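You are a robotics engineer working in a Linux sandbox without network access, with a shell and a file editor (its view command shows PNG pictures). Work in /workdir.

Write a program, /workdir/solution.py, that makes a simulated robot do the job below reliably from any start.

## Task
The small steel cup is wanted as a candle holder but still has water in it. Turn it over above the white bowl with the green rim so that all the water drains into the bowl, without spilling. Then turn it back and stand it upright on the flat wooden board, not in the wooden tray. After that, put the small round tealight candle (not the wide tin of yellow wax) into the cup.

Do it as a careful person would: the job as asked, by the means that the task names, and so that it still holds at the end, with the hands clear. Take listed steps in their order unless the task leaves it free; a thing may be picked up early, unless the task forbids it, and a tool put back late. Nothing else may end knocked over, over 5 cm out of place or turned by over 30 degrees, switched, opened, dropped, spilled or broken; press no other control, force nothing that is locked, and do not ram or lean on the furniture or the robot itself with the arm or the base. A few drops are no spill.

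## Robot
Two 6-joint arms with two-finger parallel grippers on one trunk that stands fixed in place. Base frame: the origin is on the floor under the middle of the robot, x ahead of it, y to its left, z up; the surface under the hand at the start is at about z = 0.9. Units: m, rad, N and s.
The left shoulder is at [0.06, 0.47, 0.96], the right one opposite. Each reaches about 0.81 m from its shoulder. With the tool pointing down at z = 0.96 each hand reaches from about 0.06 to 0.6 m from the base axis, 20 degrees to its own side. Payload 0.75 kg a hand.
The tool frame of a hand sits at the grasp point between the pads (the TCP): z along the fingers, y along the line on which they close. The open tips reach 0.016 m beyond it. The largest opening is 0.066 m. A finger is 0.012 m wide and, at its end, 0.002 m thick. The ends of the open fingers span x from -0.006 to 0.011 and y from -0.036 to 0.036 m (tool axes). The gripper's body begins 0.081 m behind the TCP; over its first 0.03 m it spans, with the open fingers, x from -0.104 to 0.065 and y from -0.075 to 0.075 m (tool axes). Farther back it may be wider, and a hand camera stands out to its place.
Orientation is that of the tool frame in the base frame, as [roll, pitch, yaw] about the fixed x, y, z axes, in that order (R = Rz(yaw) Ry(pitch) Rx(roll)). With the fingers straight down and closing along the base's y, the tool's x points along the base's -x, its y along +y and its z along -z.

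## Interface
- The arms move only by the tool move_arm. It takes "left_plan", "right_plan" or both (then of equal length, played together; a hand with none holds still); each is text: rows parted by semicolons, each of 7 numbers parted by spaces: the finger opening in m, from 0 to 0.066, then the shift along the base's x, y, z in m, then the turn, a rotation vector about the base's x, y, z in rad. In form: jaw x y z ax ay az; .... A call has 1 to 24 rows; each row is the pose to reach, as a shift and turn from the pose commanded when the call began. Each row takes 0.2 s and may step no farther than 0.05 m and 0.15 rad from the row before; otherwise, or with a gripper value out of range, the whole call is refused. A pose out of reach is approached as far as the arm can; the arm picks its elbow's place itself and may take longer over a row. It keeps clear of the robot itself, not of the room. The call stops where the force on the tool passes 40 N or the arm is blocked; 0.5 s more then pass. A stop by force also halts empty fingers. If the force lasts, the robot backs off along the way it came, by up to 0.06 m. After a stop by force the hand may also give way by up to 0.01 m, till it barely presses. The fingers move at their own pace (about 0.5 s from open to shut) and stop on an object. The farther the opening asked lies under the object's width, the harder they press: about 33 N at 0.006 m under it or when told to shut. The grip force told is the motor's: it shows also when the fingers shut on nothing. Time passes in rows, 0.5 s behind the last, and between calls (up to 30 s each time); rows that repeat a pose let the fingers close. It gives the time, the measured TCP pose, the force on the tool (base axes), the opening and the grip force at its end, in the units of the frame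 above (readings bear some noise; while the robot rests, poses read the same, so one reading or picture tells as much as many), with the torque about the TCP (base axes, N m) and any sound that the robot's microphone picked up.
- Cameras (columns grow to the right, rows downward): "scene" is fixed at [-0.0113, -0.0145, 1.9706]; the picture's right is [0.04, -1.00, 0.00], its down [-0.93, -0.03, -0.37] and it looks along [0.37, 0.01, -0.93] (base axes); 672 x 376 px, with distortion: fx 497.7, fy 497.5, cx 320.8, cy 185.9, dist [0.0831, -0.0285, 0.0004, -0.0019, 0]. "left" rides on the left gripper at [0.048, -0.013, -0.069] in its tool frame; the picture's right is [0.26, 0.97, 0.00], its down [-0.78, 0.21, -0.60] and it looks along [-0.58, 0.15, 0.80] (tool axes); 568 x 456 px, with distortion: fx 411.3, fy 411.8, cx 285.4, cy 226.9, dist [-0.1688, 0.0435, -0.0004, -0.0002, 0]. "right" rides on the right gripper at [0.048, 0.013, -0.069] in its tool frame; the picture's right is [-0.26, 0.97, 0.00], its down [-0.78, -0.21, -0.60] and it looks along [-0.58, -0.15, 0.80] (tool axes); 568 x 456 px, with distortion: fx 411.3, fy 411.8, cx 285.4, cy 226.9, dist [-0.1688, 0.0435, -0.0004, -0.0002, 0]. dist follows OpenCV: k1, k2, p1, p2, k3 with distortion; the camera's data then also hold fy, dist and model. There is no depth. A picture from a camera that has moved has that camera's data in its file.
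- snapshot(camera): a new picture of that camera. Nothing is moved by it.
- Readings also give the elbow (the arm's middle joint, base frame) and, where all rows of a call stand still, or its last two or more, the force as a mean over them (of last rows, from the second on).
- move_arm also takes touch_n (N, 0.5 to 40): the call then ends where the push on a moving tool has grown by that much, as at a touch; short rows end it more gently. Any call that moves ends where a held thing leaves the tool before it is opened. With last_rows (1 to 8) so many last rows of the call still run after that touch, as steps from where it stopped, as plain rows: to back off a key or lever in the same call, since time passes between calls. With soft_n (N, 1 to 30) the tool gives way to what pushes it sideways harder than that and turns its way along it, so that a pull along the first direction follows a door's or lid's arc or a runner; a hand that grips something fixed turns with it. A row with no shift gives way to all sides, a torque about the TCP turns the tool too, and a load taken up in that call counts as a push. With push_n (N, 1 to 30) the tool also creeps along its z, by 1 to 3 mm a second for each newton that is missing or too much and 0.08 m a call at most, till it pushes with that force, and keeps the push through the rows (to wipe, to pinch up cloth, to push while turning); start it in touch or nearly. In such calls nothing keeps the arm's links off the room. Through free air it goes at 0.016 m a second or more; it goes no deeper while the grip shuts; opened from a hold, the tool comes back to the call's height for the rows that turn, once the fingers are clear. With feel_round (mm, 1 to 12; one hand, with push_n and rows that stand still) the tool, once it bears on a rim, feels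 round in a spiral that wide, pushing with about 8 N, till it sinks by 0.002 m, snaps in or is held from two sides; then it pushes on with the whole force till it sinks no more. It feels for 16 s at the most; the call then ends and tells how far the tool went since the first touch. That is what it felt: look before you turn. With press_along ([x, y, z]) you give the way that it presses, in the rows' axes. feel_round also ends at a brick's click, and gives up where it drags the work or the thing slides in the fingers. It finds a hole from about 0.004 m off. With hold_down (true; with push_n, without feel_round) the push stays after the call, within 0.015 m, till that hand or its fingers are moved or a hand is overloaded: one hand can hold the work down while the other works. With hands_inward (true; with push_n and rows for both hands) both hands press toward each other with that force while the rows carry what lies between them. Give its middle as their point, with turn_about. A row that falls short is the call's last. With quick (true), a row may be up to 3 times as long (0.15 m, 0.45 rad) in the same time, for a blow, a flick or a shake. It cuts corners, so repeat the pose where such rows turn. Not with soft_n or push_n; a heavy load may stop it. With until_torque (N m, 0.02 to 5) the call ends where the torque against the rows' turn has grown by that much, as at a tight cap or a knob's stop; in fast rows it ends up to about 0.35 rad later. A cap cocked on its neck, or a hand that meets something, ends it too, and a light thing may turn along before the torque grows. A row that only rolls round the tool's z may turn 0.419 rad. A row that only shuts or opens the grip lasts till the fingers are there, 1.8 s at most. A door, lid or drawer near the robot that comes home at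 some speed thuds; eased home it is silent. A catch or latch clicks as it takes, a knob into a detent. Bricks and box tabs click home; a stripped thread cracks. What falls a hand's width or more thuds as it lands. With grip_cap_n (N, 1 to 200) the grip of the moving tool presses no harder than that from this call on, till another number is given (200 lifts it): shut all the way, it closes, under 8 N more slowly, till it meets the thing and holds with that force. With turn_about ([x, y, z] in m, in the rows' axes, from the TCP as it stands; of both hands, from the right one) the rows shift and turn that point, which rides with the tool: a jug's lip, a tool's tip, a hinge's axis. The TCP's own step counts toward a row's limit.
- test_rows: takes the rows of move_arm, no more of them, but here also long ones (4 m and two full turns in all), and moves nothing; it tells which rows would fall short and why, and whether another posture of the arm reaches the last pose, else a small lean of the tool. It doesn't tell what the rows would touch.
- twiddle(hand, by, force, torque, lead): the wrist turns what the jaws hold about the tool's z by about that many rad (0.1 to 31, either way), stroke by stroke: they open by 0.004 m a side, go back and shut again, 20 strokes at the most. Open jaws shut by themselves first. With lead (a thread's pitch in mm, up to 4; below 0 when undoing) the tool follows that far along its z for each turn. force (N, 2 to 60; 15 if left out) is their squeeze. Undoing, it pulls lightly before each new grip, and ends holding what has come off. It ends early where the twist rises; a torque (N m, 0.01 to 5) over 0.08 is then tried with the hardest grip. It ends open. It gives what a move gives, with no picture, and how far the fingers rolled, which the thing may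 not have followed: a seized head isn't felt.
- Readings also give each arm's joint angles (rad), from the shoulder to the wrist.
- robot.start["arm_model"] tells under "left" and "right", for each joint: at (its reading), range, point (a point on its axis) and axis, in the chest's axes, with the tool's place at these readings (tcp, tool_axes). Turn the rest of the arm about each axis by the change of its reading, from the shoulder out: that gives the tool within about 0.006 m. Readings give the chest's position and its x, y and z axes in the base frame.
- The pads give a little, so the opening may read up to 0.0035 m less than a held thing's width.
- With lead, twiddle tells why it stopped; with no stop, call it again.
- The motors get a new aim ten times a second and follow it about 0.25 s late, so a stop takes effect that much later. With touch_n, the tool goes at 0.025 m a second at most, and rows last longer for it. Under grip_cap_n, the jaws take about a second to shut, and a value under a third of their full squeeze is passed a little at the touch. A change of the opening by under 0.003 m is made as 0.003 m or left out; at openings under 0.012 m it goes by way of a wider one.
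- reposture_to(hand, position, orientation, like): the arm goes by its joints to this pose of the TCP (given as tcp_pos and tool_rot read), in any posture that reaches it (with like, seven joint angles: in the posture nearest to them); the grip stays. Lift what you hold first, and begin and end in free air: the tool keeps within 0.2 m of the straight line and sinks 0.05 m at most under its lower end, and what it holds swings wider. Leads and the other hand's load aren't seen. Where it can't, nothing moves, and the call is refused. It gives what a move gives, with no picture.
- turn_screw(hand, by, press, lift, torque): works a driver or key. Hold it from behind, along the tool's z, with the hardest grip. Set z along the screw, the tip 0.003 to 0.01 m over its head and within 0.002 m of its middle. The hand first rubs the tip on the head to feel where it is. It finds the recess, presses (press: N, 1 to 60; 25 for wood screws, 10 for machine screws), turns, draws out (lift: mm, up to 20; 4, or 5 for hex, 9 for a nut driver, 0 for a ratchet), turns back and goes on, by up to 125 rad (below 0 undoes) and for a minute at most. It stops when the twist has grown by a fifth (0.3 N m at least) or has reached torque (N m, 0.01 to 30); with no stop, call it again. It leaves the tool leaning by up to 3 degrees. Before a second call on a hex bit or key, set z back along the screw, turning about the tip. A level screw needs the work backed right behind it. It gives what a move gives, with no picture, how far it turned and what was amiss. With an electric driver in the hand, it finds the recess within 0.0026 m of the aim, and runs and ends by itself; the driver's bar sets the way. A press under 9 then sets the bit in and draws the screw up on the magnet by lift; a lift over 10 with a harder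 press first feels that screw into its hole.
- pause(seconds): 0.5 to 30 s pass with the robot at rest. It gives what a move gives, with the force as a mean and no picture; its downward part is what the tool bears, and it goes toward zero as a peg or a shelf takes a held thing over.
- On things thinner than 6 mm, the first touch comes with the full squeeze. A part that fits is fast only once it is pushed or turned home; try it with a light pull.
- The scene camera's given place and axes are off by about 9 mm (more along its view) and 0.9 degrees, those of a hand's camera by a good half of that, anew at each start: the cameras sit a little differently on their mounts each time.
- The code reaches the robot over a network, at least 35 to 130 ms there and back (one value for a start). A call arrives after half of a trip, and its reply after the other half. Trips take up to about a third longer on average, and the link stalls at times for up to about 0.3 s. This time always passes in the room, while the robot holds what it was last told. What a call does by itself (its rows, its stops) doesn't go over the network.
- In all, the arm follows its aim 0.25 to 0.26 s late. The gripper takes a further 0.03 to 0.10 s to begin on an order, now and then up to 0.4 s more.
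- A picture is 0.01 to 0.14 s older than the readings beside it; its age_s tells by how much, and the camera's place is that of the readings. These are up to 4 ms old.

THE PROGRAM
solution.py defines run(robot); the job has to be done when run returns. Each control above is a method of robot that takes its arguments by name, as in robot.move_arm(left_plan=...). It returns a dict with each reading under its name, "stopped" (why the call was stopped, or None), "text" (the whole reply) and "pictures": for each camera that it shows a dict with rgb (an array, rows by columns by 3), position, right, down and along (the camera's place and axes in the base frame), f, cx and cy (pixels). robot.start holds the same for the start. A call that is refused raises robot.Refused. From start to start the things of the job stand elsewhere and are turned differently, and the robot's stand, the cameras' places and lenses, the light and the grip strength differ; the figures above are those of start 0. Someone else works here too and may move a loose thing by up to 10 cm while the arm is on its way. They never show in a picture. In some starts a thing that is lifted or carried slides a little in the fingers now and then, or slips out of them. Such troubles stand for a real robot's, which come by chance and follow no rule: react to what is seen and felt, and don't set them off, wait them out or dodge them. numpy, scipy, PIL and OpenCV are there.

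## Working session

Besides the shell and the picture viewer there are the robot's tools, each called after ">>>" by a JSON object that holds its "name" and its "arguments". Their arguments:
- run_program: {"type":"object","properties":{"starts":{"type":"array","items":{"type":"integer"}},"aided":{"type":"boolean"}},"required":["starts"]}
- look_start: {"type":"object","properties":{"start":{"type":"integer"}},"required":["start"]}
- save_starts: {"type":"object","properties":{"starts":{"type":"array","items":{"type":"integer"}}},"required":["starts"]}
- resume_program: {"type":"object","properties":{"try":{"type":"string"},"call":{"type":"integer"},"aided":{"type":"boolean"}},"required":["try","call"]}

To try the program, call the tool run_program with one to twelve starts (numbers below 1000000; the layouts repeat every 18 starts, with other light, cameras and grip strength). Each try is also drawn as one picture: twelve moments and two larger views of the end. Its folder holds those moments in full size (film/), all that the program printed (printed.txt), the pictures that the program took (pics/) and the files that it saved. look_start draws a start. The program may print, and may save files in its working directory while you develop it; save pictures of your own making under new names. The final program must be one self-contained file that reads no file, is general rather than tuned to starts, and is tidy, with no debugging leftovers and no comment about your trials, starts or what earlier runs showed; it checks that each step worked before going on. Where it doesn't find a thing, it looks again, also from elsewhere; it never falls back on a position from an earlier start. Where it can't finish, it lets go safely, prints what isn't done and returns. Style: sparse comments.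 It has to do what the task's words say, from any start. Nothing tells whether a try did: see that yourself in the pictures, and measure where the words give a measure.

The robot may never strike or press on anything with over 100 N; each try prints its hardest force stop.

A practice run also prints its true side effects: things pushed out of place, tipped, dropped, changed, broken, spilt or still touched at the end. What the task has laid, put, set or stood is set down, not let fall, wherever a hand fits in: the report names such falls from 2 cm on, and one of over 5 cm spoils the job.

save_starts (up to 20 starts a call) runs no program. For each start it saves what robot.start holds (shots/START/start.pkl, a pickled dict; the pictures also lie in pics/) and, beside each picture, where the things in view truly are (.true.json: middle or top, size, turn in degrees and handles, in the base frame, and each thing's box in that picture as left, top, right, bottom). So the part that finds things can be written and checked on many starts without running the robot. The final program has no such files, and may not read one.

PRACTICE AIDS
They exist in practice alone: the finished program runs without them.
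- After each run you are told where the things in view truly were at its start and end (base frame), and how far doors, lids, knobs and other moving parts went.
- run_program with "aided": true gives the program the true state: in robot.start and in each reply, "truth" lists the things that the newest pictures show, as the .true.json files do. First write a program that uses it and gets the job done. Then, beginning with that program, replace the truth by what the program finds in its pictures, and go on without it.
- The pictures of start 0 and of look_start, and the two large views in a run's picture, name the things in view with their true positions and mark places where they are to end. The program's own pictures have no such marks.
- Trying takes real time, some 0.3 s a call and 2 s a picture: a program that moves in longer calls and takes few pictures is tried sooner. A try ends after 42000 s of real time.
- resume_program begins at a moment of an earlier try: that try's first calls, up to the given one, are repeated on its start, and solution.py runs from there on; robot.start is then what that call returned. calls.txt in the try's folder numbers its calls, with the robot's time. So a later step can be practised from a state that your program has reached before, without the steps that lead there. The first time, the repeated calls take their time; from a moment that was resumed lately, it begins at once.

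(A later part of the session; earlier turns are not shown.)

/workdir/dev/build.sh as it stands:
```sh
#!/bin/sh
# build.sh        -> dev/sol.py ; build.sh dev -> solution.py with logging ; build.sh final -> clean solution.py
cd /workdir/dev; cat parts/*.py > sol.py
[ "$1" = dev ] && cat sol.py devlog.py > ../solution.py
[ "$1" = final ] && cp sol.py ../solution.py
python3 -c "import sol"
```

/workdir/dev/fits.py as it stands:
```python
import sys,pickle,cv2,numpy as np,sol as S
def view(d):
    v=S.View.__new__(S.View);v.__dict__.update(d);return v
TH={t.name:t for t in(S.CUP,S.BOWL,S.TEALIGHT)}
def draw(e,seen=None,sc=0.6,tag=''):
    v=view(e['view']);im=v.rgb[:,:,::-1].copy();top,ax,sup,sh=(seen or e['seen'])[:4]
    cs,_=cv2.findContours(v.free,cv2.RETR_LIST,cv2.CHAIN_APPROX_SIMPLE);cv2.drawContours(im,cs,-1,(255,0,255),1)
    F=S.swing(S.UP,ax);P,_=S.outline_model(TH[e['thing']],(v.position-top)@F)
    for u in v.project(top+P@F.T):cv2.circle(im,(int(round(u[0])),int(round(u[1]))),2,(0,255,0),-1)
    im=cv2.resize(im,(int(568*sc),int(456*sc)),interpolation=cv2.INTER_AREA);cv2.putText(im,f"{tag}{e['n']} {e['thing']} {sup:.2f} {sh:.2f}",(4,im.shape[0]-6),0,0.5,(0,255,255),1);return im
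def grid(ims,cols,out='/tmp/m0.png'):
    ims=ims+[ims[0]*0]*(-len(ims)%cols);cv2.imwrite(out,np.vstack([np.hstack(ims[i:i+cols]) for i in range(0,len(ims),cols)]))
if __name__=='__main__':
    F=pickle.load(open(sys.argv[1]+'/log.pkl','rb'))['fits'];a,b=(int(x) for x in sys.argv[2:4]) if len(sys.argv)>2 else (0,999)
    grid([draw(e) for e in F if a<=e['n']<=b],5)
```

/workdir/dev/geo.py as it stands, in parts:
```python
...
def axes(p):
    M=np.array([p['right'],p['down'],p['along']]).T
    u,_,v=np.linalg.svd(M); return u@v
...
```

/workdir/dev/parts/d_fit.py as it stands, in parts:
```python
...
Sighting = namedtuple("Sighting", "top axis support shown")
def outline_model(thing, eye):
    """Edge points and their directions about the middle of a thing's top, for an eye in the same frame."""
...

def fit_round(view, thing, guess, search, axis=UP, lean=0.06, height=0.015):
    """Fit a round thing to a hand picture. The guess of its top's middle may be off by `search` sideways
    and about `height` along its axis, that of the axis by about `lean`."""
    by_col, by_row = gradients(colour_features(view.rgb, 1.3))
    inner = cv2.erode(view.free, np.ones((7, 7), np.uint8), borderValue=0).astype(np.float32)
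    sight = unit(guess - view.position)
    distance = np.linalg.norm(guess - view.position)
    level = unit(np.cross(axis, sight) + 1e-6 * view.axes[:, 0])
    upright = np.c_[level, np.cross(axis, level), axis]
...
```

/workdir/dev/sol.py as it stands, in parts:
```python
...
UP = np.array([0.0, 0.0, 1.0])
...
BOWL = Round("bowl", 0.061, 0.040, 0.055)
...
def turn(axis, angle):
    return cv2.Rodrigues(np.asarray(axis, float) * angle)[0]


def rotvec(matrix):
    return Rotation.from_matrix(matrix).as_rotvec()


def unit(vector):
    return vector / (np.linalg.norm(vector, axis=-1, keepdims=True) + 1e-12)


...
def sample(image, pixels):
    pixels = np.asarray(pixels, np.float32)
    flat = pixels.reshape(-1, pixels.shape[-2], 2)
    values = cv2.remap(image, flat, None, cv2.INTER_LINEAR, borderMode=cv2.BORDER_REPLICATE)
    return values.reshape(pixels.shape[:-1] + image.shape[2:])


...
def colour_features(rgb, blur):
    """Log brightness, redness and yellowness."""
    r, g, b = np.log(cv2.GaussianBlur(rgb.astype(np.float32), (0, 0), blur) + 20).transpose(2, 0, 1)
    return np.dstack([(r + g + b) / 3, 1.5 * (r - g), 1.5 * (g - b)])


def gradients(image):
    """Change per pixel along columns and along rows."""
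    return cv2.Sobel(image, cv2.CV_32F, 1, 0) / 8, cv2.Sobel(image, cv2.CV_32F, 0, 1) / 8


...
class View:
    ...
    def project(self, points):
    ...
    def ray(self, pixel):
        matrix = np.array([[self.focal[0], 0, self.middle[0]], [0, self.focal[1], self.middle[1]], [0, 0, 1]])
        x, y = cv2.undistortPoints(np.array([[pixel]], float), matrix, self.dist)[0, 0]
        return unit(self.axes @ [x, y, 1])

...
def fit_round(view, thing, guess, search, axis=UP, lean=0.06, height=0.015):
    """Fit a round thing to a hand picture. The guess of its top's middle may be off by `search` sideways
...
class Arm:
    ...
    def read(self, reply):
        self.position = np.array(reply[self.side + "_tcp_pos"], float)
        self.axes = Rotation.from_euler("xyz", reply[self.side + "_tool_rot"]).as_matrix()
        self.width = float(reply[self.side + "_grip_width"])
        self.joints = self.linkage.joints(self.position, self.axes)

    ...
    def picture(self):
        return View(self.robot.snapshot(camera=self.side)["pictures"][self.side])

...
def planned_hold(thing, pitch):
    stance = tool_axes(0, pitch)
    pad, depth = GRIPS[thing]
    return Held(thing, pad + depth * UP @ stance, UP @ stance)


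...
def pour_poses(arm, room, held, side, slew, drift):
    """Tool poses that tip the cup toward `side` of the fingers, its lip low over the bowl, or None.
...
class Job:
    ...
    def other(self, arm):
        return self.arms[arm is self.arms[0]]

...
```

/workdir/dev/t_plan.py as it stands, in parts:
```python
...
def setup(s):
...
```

View /tmp/m2.png

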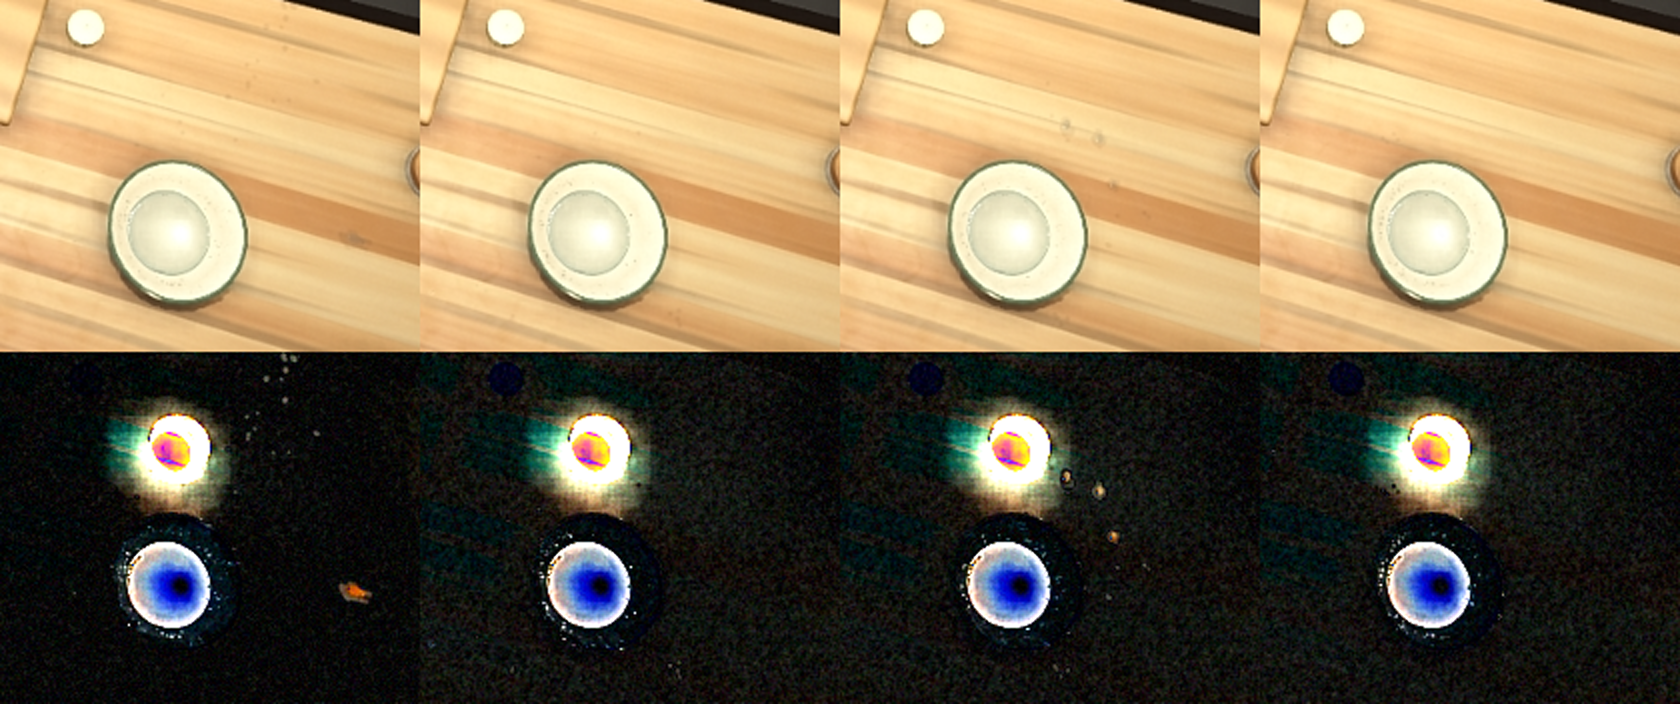

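```bash
cd /workdir/dev; python3 - <<'E'
from fits import *
A=pickle.load(open('../runs/008_start11/log.pkl','rb'))['fits'];B=pickle.load(open('../runs/008_start3/log.pkl','rb'))['fits']
grid([draw(e,sc=0.7) for e in A if e['n'] in(55,67,72,75,81,87)]+[draw(e,sc=0.7) for e in B if e['n'] in(26,33,39,86,89,92)],4)
E
```

```text
(no output)
```

View /tmp/m0.png

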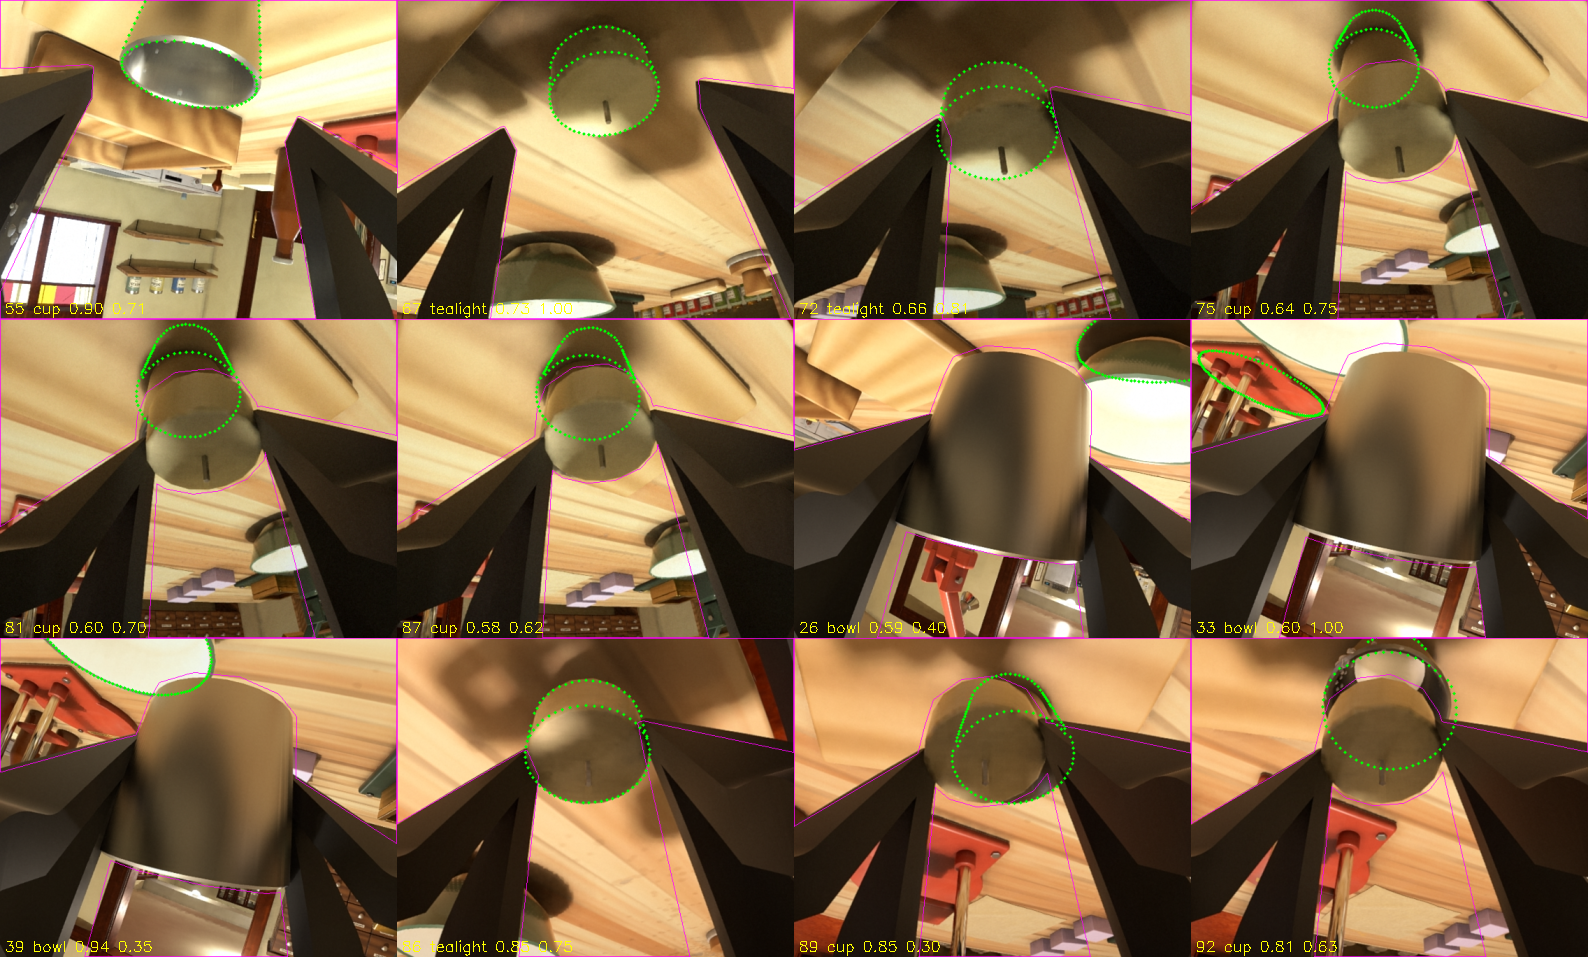

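```bash
cd /workdir/dev; cat > t_b.py <<'E'
from fits import *
import time
np.set_printoptions(precision=1,suppress=True)
B=pickle.load(open('../runs/008_start3/log.pkl','rb'))['fits'];A=pickle.load(open('../runs/008_start11/log.pkl','rb'))['fits']
ims=[]
for e in [e for e in B+A if e['thing']=='bowl']:
    v=view(e['view'])
    for kw in (dict(lean=0.06,height=0.012),dict(lean=0.1,height=0.02),dict(lean=0.14,height=0.03)):
        t=time.time();s=S.fit_round(v,S.BOWL,e['guess'],e['search'],**kw)
        print(e['n'],kw,s.top*1000,np.degrees(s.axis[:2]),round(s.support,2),round(s.shown,2),round(time.time()-t,1),'guess px',v.project(e['guess']))
        ims.append(draw(e,s,0.5))
grid(ims,6)
E
python3 t_b.py; cat t_fit.py
```

```text
26 {'lean': 0.06, 'height': 0.012} [419.  129.2 934.7] [12.1  2.6] 0.59 0.4 0.3 guess px [477.3 120.5]
26 {'lean': 0.1, 'height': 0.02} [412.8 131.5 939. ] [13.8  3.2] 0.7 0.4 0.3 guess px [477.3 120.5]
26 {'lean': 0.14, 'height': 0.03} [424. 134. 942.] [20.5 -1. ] 0.74 0.5 0.4 guess px [477.3 120.5]
33 {'lean': 0.06, 'height': 0.012} [521.9  11.7 956.7] [-2.4 -4.3] 0.6 1.0 0.3 guess px [118.7  14.2]
33 {'lean': 0.1, 'height': 0.02} [509.3  23.8 958.4] [-3.9 -5.7] 0.7 0.94 0.4 guess px [118.7  14.2]
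33 {'lean': 0.14, 'height': 0.03} [517.4  15.5 955.2] [-5.  -5.6] 0.65 1.0 0.4 guess px [118.7  14.2]
39 {'lean': 0.06, 'height': 0.012} [464.8 108.6 941.1] [-2.4 -2.9] 0.94 0.35 0.4 guess px [116.9  14.8]
39 {'lean': 0.1, 'height': 0.02} [479.4  40.6 966.5] [ 5.1 -8.4] 0.61 0.73 0.4 guess px [116.9  14.8]
39 {'lean': 0.14, 'height': 0.03} [496.3  37.2 964.1] [ 3.4 -8.6] 0.6 0.85 0.4 guess px [116.9  14.8]
43 {'lean': 0.06, 'height': 0.012} [461.8 112.  950.8] [-2.4 -1.5] 0.95 0.33 0.4 guess px [205.5  53.4]
43 {'lean': 0.1, 'height': 0.02} [459.7 111.9 951.5] [-3.3 -2.3] 0.92 0.33 0.4 guess px [205.5  53.4]
43 {'lean': 0.14, 'height': 0.03} [455.3 111.9 952.5] [-4.8 -3.9] 0.95 0.31 0.4 guess px [205.5  53.4]
29 {'lean': 0.06, 'height': 0.012} [481.4 185.1 954.6] [-0.1 -0.1] 0.95 0.23 0.3 guess px [91. 24.]
29 {'lean': 0.1, 'height': 0.02} [496.6 153.4 945.4] [ 4.3 -6.6] 0.78 0.38 0.4 guess px [91. 24.]
29 {'lean': 0.14, 'height': 0.03} [521.3 123.6 928.9] [ 8.4 -7.3] 0.69 0.5 0.4 guess px [91. 24.]
31 {'lean': 0.06, 'height': 0.012} [487.9 184.2 952. ] [ 1.6 -1. ] 0.96 0.2 0.3 guess px [187.7  32.4]
31 {'lean': 0.1, 'height': 0.02} [488.5 184.2 952.4] [ 2.3 -1.4] 0.96 0.2 0.3 guess px [187.7  32.4]
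31 {'lean': 0.14, 'height': 0.03} [481.8 185.5 955.9] [ 0.9 -3.5] 0.95 0.19 0.3 guess px [187.7  32.4]
import sol as S,pickle,json,numpy as np,time,glob,cv2
from scipy.spatial.transform import Rotation as Rot
np.set_printoptions(precision=1,suppress=True,linewidth=200)
def hand(e,off=None):
    s=e['side'];R=Rot.from_euler('xyz',e['read'][s+'_tool_rot']).as_matrix();t=np.array(e['read'][s+'_tcp_pos'])
    v=S.View(e['pic'])
    if off is None:
        v.position=R.T@(v.position-t);v.axes=R.T@v.axes;return v
    v.position=v.position+R@off;return v,R,t
if __name__=='__main__':
  ims=[]
  for f in sorted(glob.glob('/workdir/runs/003_*/log.pkl')):
    L=pickle.load(open(f,'rb'));off={e['side']:S.fit_mount(hand(e),0.066)[0] for e in L if e['tag']=='home'}
    T={t['name']:np.array(t['centre']) for e in L for t in e['truth'] if 'centre' in t}
    print(f.split('/')[3]);row=[]
    for e in L:
        if e['tag'][:3] in('cup','tea') and e['tag'] not in('tea_low2','tea_high38'):
            v,R,t=hand(e,off[e['side']]);cup=e['tag'][:3]=='cup'
            g=T['steel cup']+[0,0,0.025] if cup else T['tealight']+[0,0,0.005];r=0.0297 if cup else 0.0187
            t0=time.time();c=S.fit_circle(v,g,r,0.025)
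            az=np.arctan2(*(g-[0.06,0.47 if e['side']=='left' else -0.47,0])[1::-1]);A=S.turn(S.UP,az)
            print('  ',e['tag'].ljust(11),e['side'][0],(c.centre-g)@A*1000,np.degrees(c.normal@A)[:2],round(c.support,2),round(c.shown,2),end='\n' if e['tag'] in('cup90_low','cup55_c','tea_low') else '|')
            im=v.rgb[:,:,::-1].copy();F=Rot.align_vectors([c.normal],[S.UP])[0].as_matrix()
            U=v.project(c.centre+r*S.ring(40)@F.T)
            for u in U: cv2.circle(im,(int(round(u[0])),int(round(u[1]))),1,(0,255,0),-1)
            m=U.mean(0);h=max(np.ptp(U[:,0])/2+12,30);row.append(cv2.resize(cv2.getRectSubPix(im,(int(2*h),int(2*h)),tuple(map(float,m))),(200,200),interpolation=cv2.INTER_AREA))
    ims.append(np.hstack(row))
  cv2.imwrite('/tmp/m0.png',np.vstack(ims[:6]));print(time.time()-t0)
```

View /tmp/m0.png

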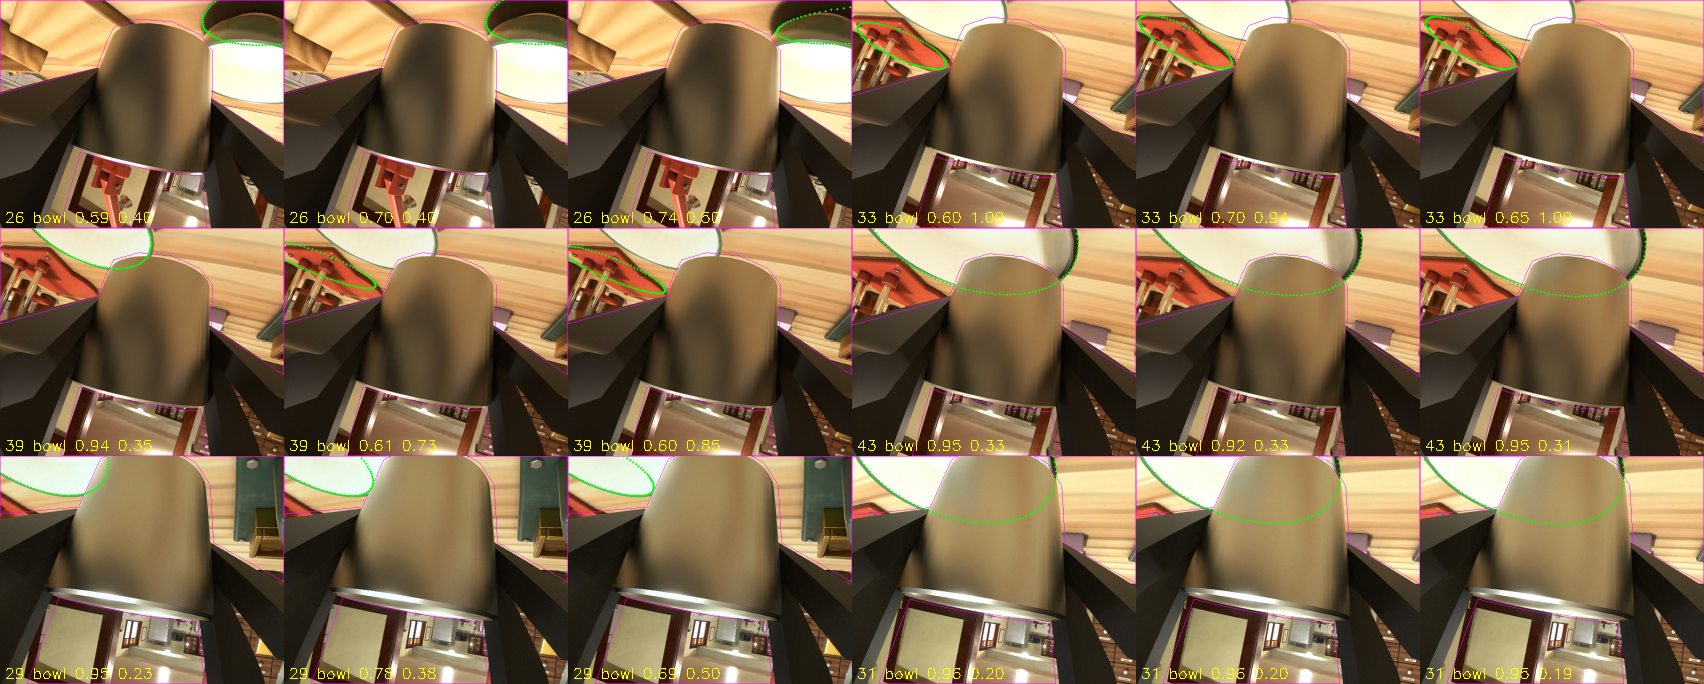

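```bash
cd /workdir/dev; cp parts/d_fit.py d_fit_old.txt; python3 - <<'E'
s=open('parts/d_fit.py').read()
i=s.index('def fit_round(')
s=s[:i]+'''class Outline:
    """A round thing's edges in a hand picture. A state is the middle of its top and two angles of lean."""

    def __init__(self, view, thing, guess, axis):
        self.view, self.thing = view, thing
        level = unit(np.cross(axis, guess - view.position) + 1e-7 * view.axes[:, 0])
        self.upright = np.c_[level, np.cross(axis, level), axis]
        features = colour_features(view.rgb, 1.3)
        if thing is BOWL:
            features = features[..., :1] - 0.5 * features[..., 1:].sum(-1, keepdims=True)
        self.slopes = [slope.reshape(features.shape) for slope in gradients(features)]
        self.inner = cv2.erode(view.free, np.ones((7, 7), np.uint8), borderValue=0).astype(np.float32)

    def frame(self, state):
        return turn(self.upright[:, :2] @ state[3:], 1) @ self.upright

    def model(self, state):
        return outline_model(self.thing, (self.view.position - state[:3]) @ self.frame(state))

    def drawn(self, state, model):
        """The model's pixels and normals; those of a rim point inward."""
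        frame = self.frame(state)
        points = state[:3] + model[0] @ frame.T
        pixels = self.view.project(points)
        tangent = unit(self.view.project(points + 0.001 * model[1] @ frame.T) - pixels)
        return pixels, np.c_[tangent[:, 1], -tangent[:, 0]]

    def contrast(self, by_col, by_row, normal_col, normal_row):
        """How much more the colour changes across an edge than along it. The bowl must be whiter inside."""
        across = by_col * normal_col + by_row * normal_row
        across = across[..., 0] if self.thing is BOWL else np.linalg.norm(across, axis=-1)
        return (across - np.linalg.norm(by_row * normal_col - by_col * normal_row, axis=-1)).clip(0)

    def candidates(self, guess, search, lean, height):
        """Slides outlines of many sizes and leans over the picture; gives the best few that differ."""
        view = self.view
        sight, distance = unit(guess - view.position), np.linalg.norm(guess - view.position)
        radius = self.thing.radius / distance * view.focal[0]
        step = int(np.clip(radius / 24, 3, 7))
        reach = int(search / distance * view.focal[0] / step) + 1
        border = reach + 150
        layers = []
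        for angle in np.arange(24 if self.thing is BOWL else 12) * np.pi / 12:
            size = self.contrast(*self.slopes, np.float32(np.cos(angle)), np.float32(np.sin(angle)))
            edge = np.where(self.inner > 0, size / (size + (0.04 if self.thing is BOWL else 0.012)), 0.3)
            edge = cv2.blur(cv2.dilate(edge.astype(np.float32), np.ones((step, step), np.uint8)), (step, step))
            layers.append(np.pad(edge[::step, ::step], border, constant_values=0.3))
        steep = abs(sight @ self.upright[:, 2])
        sizes = min((height + search * (1 - steep ** 2)) / distance, 0.24)
        leans = np.linspace(-1.3 * lean, 1.3 * lean, 1 + 2 * round(lean * (1 - steep ** 2) * radius / step / 1.1))
        trials = []
        for scale, tilt, roll in product(np.linspace(1 - sizes, 1 + sizes, 2 * int(sizes / 0.03) + 3), leans, leans):
            state = np.r_[view.position + sight * distance * scale, tilt, roll]
            pixels, normals = self.drawn(state, self.model(state))
            kinds = np.round(np.arctan2(normals[:, 1], normals[:, 0]) / (np.pi / 12)).astype(int) % len(layers)
            cells = np.round(pixels / step).astype(int) + border - reach
            cells = np.clip(cells, 0, np.array(layers[0].shape[::-1]) - 2 * reach - 1)
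            score = sum(layers[k][r:r + 2 * reach + 1, c:c + 2 * reach + 1] for k, (c, r) in zip(kinds, cells))
            row, col = np.unravel_index(score.argmax(), score.shape)
            moved = view.ray(view.project(state[:3]) + step * np.array([col - reach, row - reach]))
            state[:3] = view.position + moved * distance * scale
            trials.append((score[row, col] / len(kinds), state))
        chosen = []
        for _, state in sorted(trials, key=lambda trial: -trial[0]):
            if all(np.linalg.norm(state[:3] - other[:3]) > 0.08 * distance * len(chosen) / 5 for other in chosen):
                chosen.append(state)
        return chosen[:5]

    def refine(self, state, guess, lean, height):
        for span in (14, 10, 7, 5, 3):
            model = self.model(state)
            across = np.arange(-span, span + 0.01, 0.5)
            pixels, normals = self.drawn(state, model)
            probes = pixels[:, None] + across[None, :, None] * normals[:, None]
            slopes = [sample(slope, probes).reshape(*probes.shape[:2], -1) for slope in self.slopes]
            size = self.contrast(*slopes, *normals.T[..., None, None])
            size = size * sample(self.inner, probes) * np.exp(-0.5 * (across / span) ** 2)
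            weight = size ** 4 + 1e-20
            edge = pixels + ((weight * across).sum(1) / weight.sum(1))[:, None] * normals
            trust = size.max(1) / (size.max(1) + 0.008)

            def misfit(trial):
                off = ((self.drawn(trial, model)[0] - edge) * normals).sum(1) * trust
                rise = (trial[:3] - guess) @ self.upright[:, 2]
                return np.r_[off / (1 + off ** 2) ** 0.25, 2.5 * trial[3:] / lean, 2.5 * rise / height]
            state = least_squares(misfit, state, x_scale=[0.001] * 3 + [0.02] * 2, max_nfev=6).x
        pixels = self.drawn(state, model)[0]
        shown = sample(self.inner, pixels) > 0.5
        near = np.abs(((pixels - edge) * normals).sum(1)) < 2
        support = float(np.sum(trust * near * shown) / max(shown.sum(), 20))
        return Sighting(state[:3], self.frame(state)[:, 2], support, float(shown.mean()))


def fit_round(view, thing, guess, search, axis=UP, lean=0.08, height=0.015):
    """Fits a round thing to a hand picture. The guess of its top's middle may be off by `search` sideways
    and by about `height` along its axis, that of the axis by about `lean`."""
    outline = Outline(view, thing, guess, axis)
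    results = [outline.refine(state, guess, lean, height) for state in outline.candidates(guess, search, lean, height)]
    return max(results, key=lambda result: result.support * min(result.shown + 0.7, 1))


'''
open('parts/d_fit.py','w').write(s)
E
./build.sh; python3 t_b.py
```

```text
26 {'lean': 0.06, 'height': 0.012} [460.5 101.9 969.2] [-5.3 -4.1] 0.94 0.37 0.4 guess px [477.3 120.5]
26 {'lean': 0.1, 'height': 0.02} [475.6  97.4 961.6] [-9.2 -5. ] 0.9 0.41 0.5 guess px [477.3 120.5]
26 {'lean': 0.14, 'height': 0.03} [488.6  95.8 955.7] [-12.1  -4.7] 0.94 0.44 0.7 guess px [477.3 120.5]
33 {'lean': 0.06, 'height': 0.012} [462.1 109.  942.8] [-1.8 -3.9] 0.94 0.29 0.3 guess px [118.7  14.2]
33 {'lean': 0.1, 'height': 0.02} [459.3 110.4 944.4] [-2.2 -4.6] 0.94 0.29 0.4 guess px [118.7  14.2]
33 {'lean': 0.14, 'height': 0.03} [460.4 109.5 943.2] [-2.8 -4.1] 0.94 0.29 0.4 guess px [118.7  14.2]
39 {'lean': 0.06, 'height': 0.012} [461.6 110.  942.7] [-2.2 -4. ] 0.95 0.33 0.2 guess px [116.9  14.8]
39 {'lean': 0.1, 'height': 0.02} [456.6 112.3 945. ] [-3.1 -4.9] 0.95 0.31 0.5 guess px [116.9  14.8]
39 {'lean': 0.14, 'height': 0.03} [454.9 113.1 945.8] [-3.3 -5.2] 0.95 0.31 0.6 guess px [116.9  14.8]
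43 {'lean': 0.06, 'height': 0.012} [468.1 109.8 948.1] [-1.6  0.6] 0.77 0.35 0.3 guess px [205.5  53.4]
43 {'lean': 0.1, 'height': 0.02} [466.4 109.8 948.5] [-2.3  0.1] 0.76 0.34 0.5 guess px [205.5  53.4]
43 {'lean': 0.14, 'height': 0.03} [473.7 109.8 946.1] [-0.1  2.6] 0.75 0.36 0.8 guess px [205.5  53.4]
29 {'lean': 0.06, 'height': 0.012} [480.3 186.5 955.5] [ 0.1 -0.2] 0.95 0.22 0.3 guess px [91. 24.]
29 {'lean': 0.1, 'height': 0.02} [479.7 186.9 956.3] [ 0.3 -0.5] 0.95 0.23 0.6 guess px [91. 24.]
29 {'lean': 0.14, 'height': 0.03} [479.1 187.3 956.9] [ 0.4 -0.8] 0.95 0.23 0.5 guess px [91. 24.]
31 {'lean': 0.06, 'height': 0.012} [488.3 181.8 949.9] [ 1.2 -0.4] 0.95 0.19 0.3 guess px [187.7  32.4]
31 {'lean': 0.1, 'height': 0.02} [489.1 181.9 950.3] [ 1.7 -0.7] 0.95 0.19 0.6 guess px [187.7  32.4]
31 {'lean': 0.14, 'height': 0.03} [490.5 182.1 950.5] [ 2.6 -0.8] 0.95 0.21 0.5 guess px [187.7  32.4]
```

View /tmp/m0.png

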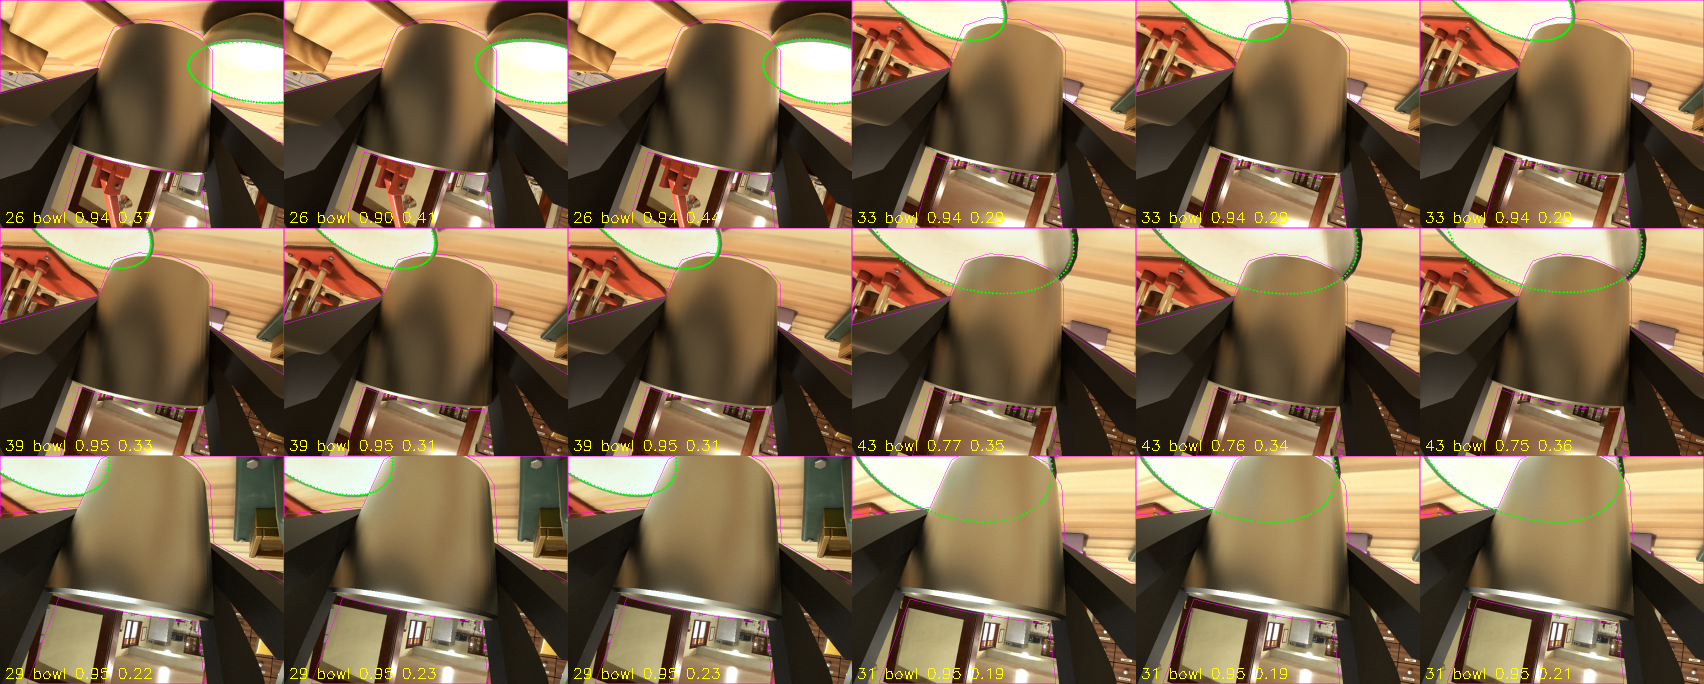

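```bash
cd /workdir/dev; python3 - <<'E'
s=open('parts/d_fit.py').read()
s=s.replace('''                rise = (trial[:3] - guess) @ self.upright[:, 2]
''','''                rise = (trial[:3] - eye) @ self.frame(trial)[:, 2] - (guess - eye) @ self.upright[:, 2]
''').replace('''        for span in (14, 10, 7, 5, 3):''','''        eye = self.view.position
        for span in (12, 9, 7, 5, 3):''').replace("2.5 * rise / height]","5 * rise / height]")
open('parts/d_fit.py','w').write(s)
E
./build.sh; cat > t_pert.py <<'E'
from fits import *
import time,glob,collections
np.set_printoptions(precision=1,suppress=True)
rng=np.random.default_rng(0);st=collections.defaultdict(list);ims=[]
for f in sys.argv[1:]:
  for e in pickle.load(open(f+'/log.pkl','rb'))['fits']:
    v=view(e['view']);th=TH[e['thing']];ref=S.fit_round(v,th,e['guess'],e['search'],e['axis'],**e['kw'])
    d=np.linalg.norm(ref.top-e['seen'][0])*1000
    if d>3 or abs(ref.support-e['seen'][2])>0.1: print(f[-8:],e['n'],e['thing'],f'moved {d:.1f} sup {e["seen"][2]:.2f}->{ref.support:.2f} shown {ref.shown:.2f}',np.degrees(ref.axis[:2]))
    if ref.support<0.7: continue
    for k in range(2):
        R=S.turn(S.unit(rng.normal(size=3)*[1,1,0]),rng.uniform(0,0.1))
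        g=v.position+R@(ref.top-v.position)+S.unit(rng.normal(size=3)*[1,1,0.3])*rng.uniform(0,0.6)*e['search'];ax=R@ref.axis
        s=S.fit_round(v,th,g,max(e['search'],np.linalg.norm(g-ref.top)*1.2),ax,**e['kw']);err=np.linalg.norm(s.top-ref.top)*1000
        st[e['thing']].append((err,s.support))
        if err>6 or s.support<0.7: print('  bad',f[-8:],e['n'],e['thing'],round(err,1),round(s.support,2),round(ref.support,2));ims.append(draw(e,s,0.5))
for k,a in st.items(): a=np.array(a);print(k,len(a),np.percentile(a[:,0],[50,90,100]))
if ims: grid(ims[:18],6)
E
time python3 t_pert.py ../runs/00[678]_*
```

```text
6_start3 12 cup moved 3.8 sup 0.87->0.86 shown 1.00 [-2.5 -3.1]
6_start3 14 cup moved 3.4 sup 0.87->0.87 shown 1.00 [-2.5 -2.9]
6_start3 65 cup moved 20.2 sup 0.57->0.50 shown 1.00 [-5.4  2.6]
6_start3 68 cup moved 14.8 sup 0.61->0.49 shown 1.00 [-0.4 -2.9]
6_start3 70 cup moved 22.1 sup 0.56->0.48 shown 1.00 [-4.3  3.4]
6_start3 72 cup moved 6.3 sup 0.57->0.53 shown 1.00 [-0.3  6.8]
6_start3 74 cup moved 4.8 sup 0.61->0.50 shown 1.00 [-1.  3.]
7_start3 12 cup moved 3.6 sup 0.85->0.85 shown 1.00 [-2.4 -3.1]
7_start3 15 cup moved 3.1 sup 0.87->0.87 shown 0.93 [-2.3 -3. ]
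7_start3 27 cup moved 18.0 sup 0.79->0.91 shown 0.65 [-1.8 -4. ]
7_start3 29 bowl moved 4.1 sup 0.69->0.48 shown 0.62 [-0.5  5.1]
7_start3 33 bowl moved 25.5 sup 0.69->0.68 shown 0.51 [-3.5 -1.2]
7_start3 35 bowl moved 4.0 sup 0.78->0.85 shown 0.65 [-3.7 -5.2]
  bad 7_start3 35 bowl 10.8 0.83 0.85
7_start3 37 bowl moved 15.7 sup 0.36->0.43 shown 0.30 [-0.3 -0.3]
7_start3 39 bowl moved 78.6 sup 0.21->0.33 shown 0.55 [-3.  -0.1]
7_start3 41 cup moved 38.1 sup 0.80->0.90 shown 0.64 [ 5.1 -5. ]
7_start3 42 bowl moved 9.1 sup 0.54->0.49 shown 0.62 [-1.4 -1.4]
7_start3 50 cup moved 62.4 sup 0.77->0.87 shown 0.64 [ 4.7 -1.9]
7_start3 53 cup moved 5.9 sup 0.78->0.56 shown 1.00 [ 1.2 -6. ]
7_start3 62 cup moved 3.6 sup 0.58->0.47 shown 1.00 [-2.7 -0.6]
7_start3 72 cup moved 31.1 sup 0.58->0.61 shown 1.00 [ 5.9 -4.3]
7_start3 83 cup moved 32.5 sup 0.58->0.59 shown 1.00 [ 6.1 -4.3]
_start11 26 cup moved 2.1 sup 0.83->0.70 shown 0.49 [ 3.6 -1.8]
_start11 31 bowl moved 3.1 sup 0.96->0.95 shown 0.19 [ 1.9 -0.9]
  bad _start11 67 tealight 0.7 0.69 0.74
_start11 75 cup moved 47.1 sup 0.64->0.84 shown 0.34 [-1.3  1.5]
  bad _start11 75 cup 38.3 0.73 0.84
_start11 81 cup moved 14.8 sup 0.60->0.57 shown 0.67 [ 1.4 -8.1]
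_start11 87 cup moved 52.4 sup 0.58->0.59 shown 0.55 [ 1.2 -3.1]
8_start3 26 bowl moved 59.6 sup 0.59->0.94 shown 0.37 [-5.  -4.1]
8_start3 33 bowl moved 116.8 sup 0.60->0.94 shown 0.29 [-1.2 -5. ]
  bad 8_start3 33 bowl 11.4 0.95 0.94
8_start3 39 bowl moved 11.7 sup 0.94->0.95 shown 0.32 [-2.7 -5.4]
  bad 8_start3 39 bowl 6.1 0.95 0.95
8_start3 43 bowl moved 2.4 sup 0.95->0.85 shown 0.34 [-1.  -2.5]
  bad 8_start3 43 bowl 18.2 0.9 0.85
  bad 8_start3 89 cup 8.2 0.83 0.84
8_start3 92 cup moved 13.7 sup 0.81->0.57 shown 0.55 [-8.9 -4.1]
cup 62 [ 0.2  1.3 38.3]
bowl 14 [ 3.7 11.2 18.2]
tealight 22 [0.3 0.9 1.1]
real	1m52.419s
user	1m46.920s
sys	0m4.178s
```

```bash
cd /workdir/dev; cat > t_one.py <<'E'
from fits import *
import glob
np.set_printoptions(precision=1,suppress=True)
ims=[]
for a in sys.argv[1:]:
    r,n=a.split(':');e=[e for e in pickle.load(open(f'../runs/{r}/log.pkl','rb'))['fits'] if e['n']==int(n)][0]
    v=view(e['view']);s=S.fit_round(v,TH[e['thing']],e['guess'],e['search'],e['axis'],**e['kw'])
    print(a,e['thing'],'guess',e['guess']*1000,e['search'],e['kw'],'old',e['seen'][0]*1000,'new',s.top*1000,np.degrees(s.axis[:2]),round(s.support,2),round(s.shown,2))
    ims+=[draw(e,None,0.7,'old '),draw(e,s,0.7,'new ')]
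grid(ims,4)
E
python3 t_one.py 008_start11:26 008_start3:92 008_start3:43 007_start3:33 007_start3:53 008_start11:67
```

```text
008_start11:26 cup guess [369.6 162.8 968.3] 0.012 {'lean': 0.15} old [367.6 160.  971.2] new [369.  159.8 972.6] [ 3.6 -1.8] 0.7 0.49
008_start3:92 cup guess [ 408.3 -142.1  984.3] 0.012 {'height': 0.004} old [ 417.5 -133.7  979.8] new [ 416.3 -135.   993.4] [-8.9 -4.1] 0.57 0.55
008_start3:43 bowl guess [460.7 103.5 955. ] 0.025 {'height': 0.012} old [461.8 112.  950.8] new [461.7 110.  949.6] [-1.  -2.5] 0.85 0.34
007_start3:33 bowl guess [448.  94. 955.] 0.04 {'lean': 0.04, 'height': 0.008} old [468.   50.6 977.2] new [490.5  48.7 965.4] [-3.5 -1.2] 0.68 0.51
007_start3:53 cup guess [ 398.1 -139.1 1039.6] 0.012 {'lean': 0.15} old [ 407.4 -159.6 1035.3] new [ 403.7 -155.1 1035.1] [ 1.2 -6. ] 0.56 1.0
008_start11:67 tealight guess [316.8  45.2 918.8] 0.012 {} old [316.5  45.3 919.8] new [316.4  45.4 919.7] [-0.9  2.9] 0.74 1.0
```

View /tmp/m0.png

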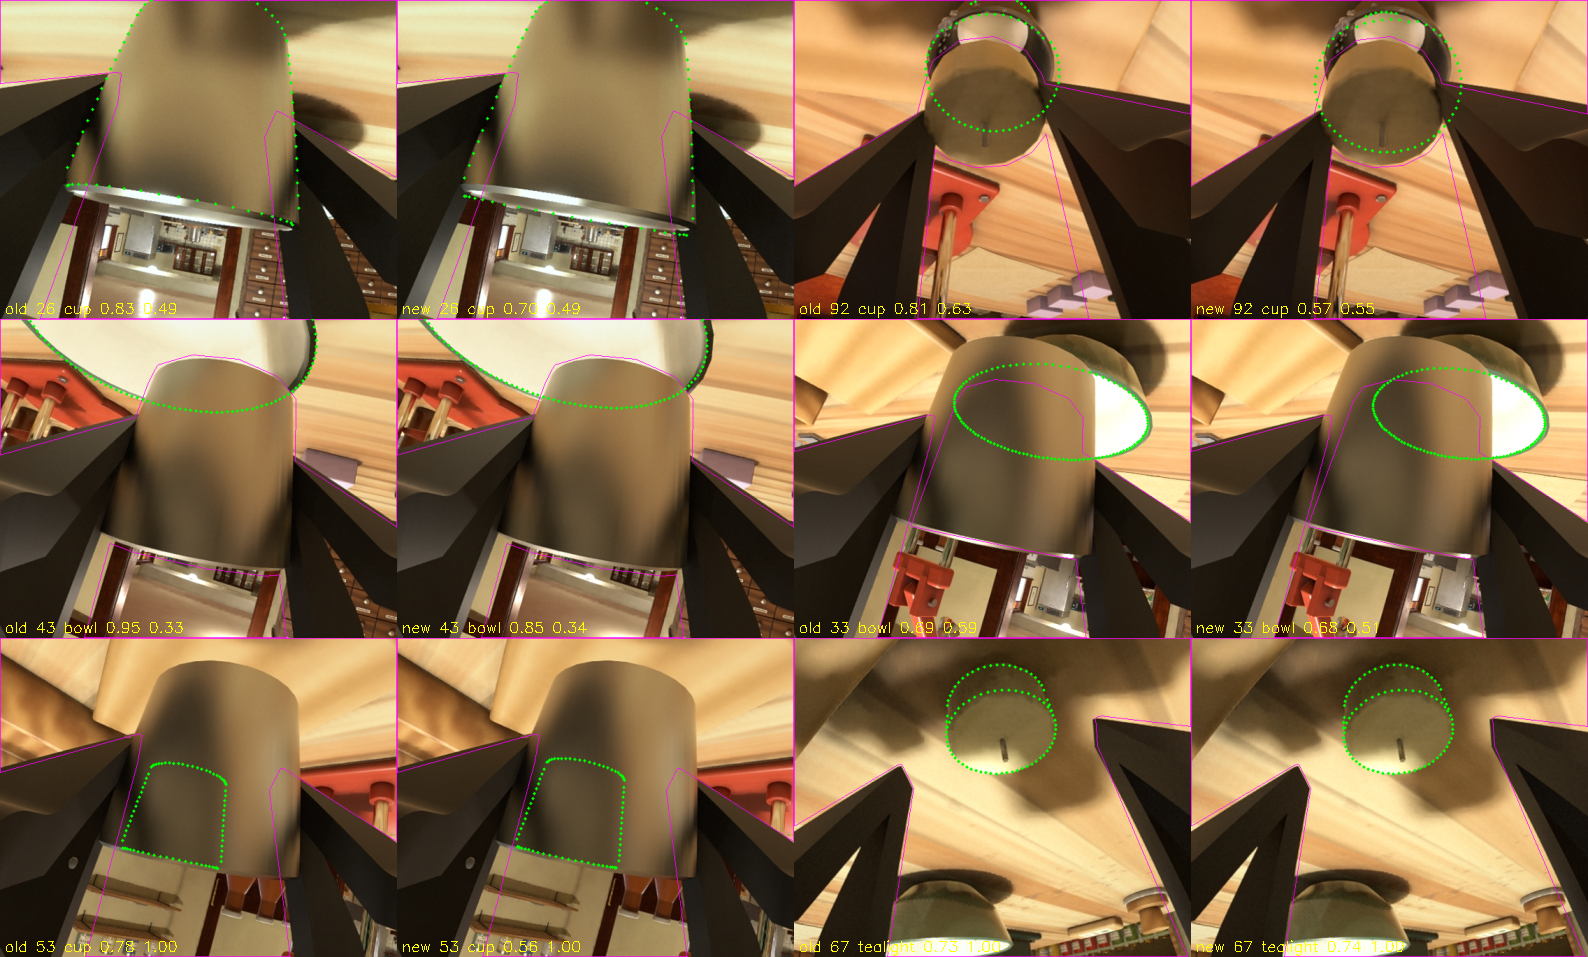

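```bash
cd /workdir/runs; for r in 009 012; do tail -n 13 ${r}_start11/calls.txt | tr '\n' ';'; echo; done; cd ../dev; python3 - <<'E'
from t_plan import *
np.set_printoptions(precision=2,suppress=True,linewidth=200)
for s in (3,11,8):
  arms,r=setup(s);a=arms[0];h=S.planned_hold(S.CUP,np.radians(45))
  for side in (45,58,70):
    for drift in(0.2,0.45,0.7):
        po=S.pour_poses(a,r,h,-np.radians(side),np.radians(14),drift)
        if po: print(s,side,drift,np.array([np.degrees(np.linalg.norm(S.rotvec(b[1]@c[1].T)))/10 for b,c in zip(po[1:],po[2:])]))
E
```

```text
32 39.6 s move_arm;33 41.3 s move_arm;34 42.0 s move_arm;35 43.0 s move_arm;36 48.3 s move_arm;37 49.3 s move_arm;38 52.0 s move_arm;39 54.1 s pause;40 54.1 s snapshot;41 59.5 s move_arm;42 62.4 s move_arm;43 65.4 s move_arm;44 65.4 s snapshot;
31 38.0 s snapshot;32 39.6 s move_arm;33 41.3 s move_arm;34 42.0 s move_arm;35 43.0 s move_arm;36 48.3 s move_arm;37 50.8 s move_arm;38 52.8 s pause;39 52.9 s snapshot;40 58.3 s move_arm;41 61.2 s move_arm;42 64.2 s move_arm;43 64.2 s snapshot;
3 45 0.2 [1.21 1.38 1.59 1.7  1.6  1.39 1.22 1.11 1.05 1.02 1.01 1.   1.   1.   1.01 1.02]
3 45 0.45 [1.1  1.2  1.31 1.37 1.32 1.2  1.11 1.05 1.03 1.01 1.   1.   1.   1.   1.   1.01]
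3 45 0.7 [1.03 1.06 1.1  1.12 1.1  1.06 1.03 1.02 1.01 1.   1.   1.   1.   1.   1.   1.  ]
3 58 0.2 [1.26 1.38 1.45 1.43 1.33 1.22 1.13 1.07 1.03 1.01 1.   1.   1.   1.01 1.02 1.04]
3 58 0.45 [1.13 1.19 1.23 1.22 1.17 1.11 1.06 1.03 1.02 1.01 1.   1.   1.   1.   1.01 1.02]
3 58 0.7 [1.04 1.06 1.08 1.07 1.05 1.03 1.02 1.01 1.   1.   1.   1.   1.   1.   1.   1.01]
3 70 0.2 [1.29 1.34 1.33 1.27 1.19 1.12 1.07 1.04 1.02 1.   1.   1.   1.01 1.02 1.04 1.08]
3 70 0.45 [1.14 1.17 1.17 1.14 1.09 1.06 1.03 1.02 1.01 1.   1.   1.   1.   1.01 1.02 1.04]
3 70 0.7 [1.05 1.05 1.05 1.04 1.03 1.02 1.01 1.01 1.   1.   1.   1.   1.   1.   1.01 1.01]
11 45 0.2 [1.21 1.38 1.59 1.7  1.6  1.39 1.22 1.11 1.05 1.02 1.01 1.   1.   1.   1.01 1.02]
11 45 0.45 [1.1  1.2  1.31 1.37 1.32 1.2  1.11 1.05 1.03 1.01 1.   1.   1.   1.   1.   1.01]
11 45 0.7 [1.03 1.06 1.1  1.12 1.1  1.06 1.03 1.02 1.01 1.   1.   1.   1.   1.   1.   1.  ]
11 58 0.2 [1.26 1.38 1.45 1.43 1.33 1.22 1.13 1.07 1.03 1.01 1.   1.   1.   1.01 1.02 1.04]
11 58 0.45 [1.13 1.19 1.23 1.22 1.17 1.11 1.06 1.03 1.02 1.01 1.   1.   1.   1.   1.01 1.02]
11 58 0.7 [1.04 1.06 1.08 1.07 1.05 1.03 1.02 1.01 1.   1.   1.   1.   1.   1.   1.   1.01]
11 70 0.2 [1.29 1.34 1.33 1.27 1.19 1.12 1.07 1.04 1.02 1.   1.   1.   1.01 1.02 1.04 1.08]
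11 70 0.45 [1.14 1.17 1.17 1.14 1.09 1.06 1.03 1.02 1.01 1.   1.   1.   1.   1.01 1.02 1.04]
11 70 0.7 [1.05 1.05 1.05 1.04 1.03 1.02 1.01 1.01 1.   1.   1.   1.   1.   1.   1.01 1.01]
8 58 0.45 [1.13 1.19 1.23 1.22 1.17 1.11 1.06 1.03 1.02 1.01 1.   1.   1.   1.   1.01 1.02]
8 70 0.45 [1.14 1.17 1.17 1.14 1.09 1.06 1.03 1.02 1.01 1.   1.   1.   1.   1.01 1.02 1.04]
8 70 0.7 [1.05 1.05 1.05 1.04 1.03 1.02 1.01 1.01 1.   1.   1.   1.   1.   1.   1.01 1.01]
```

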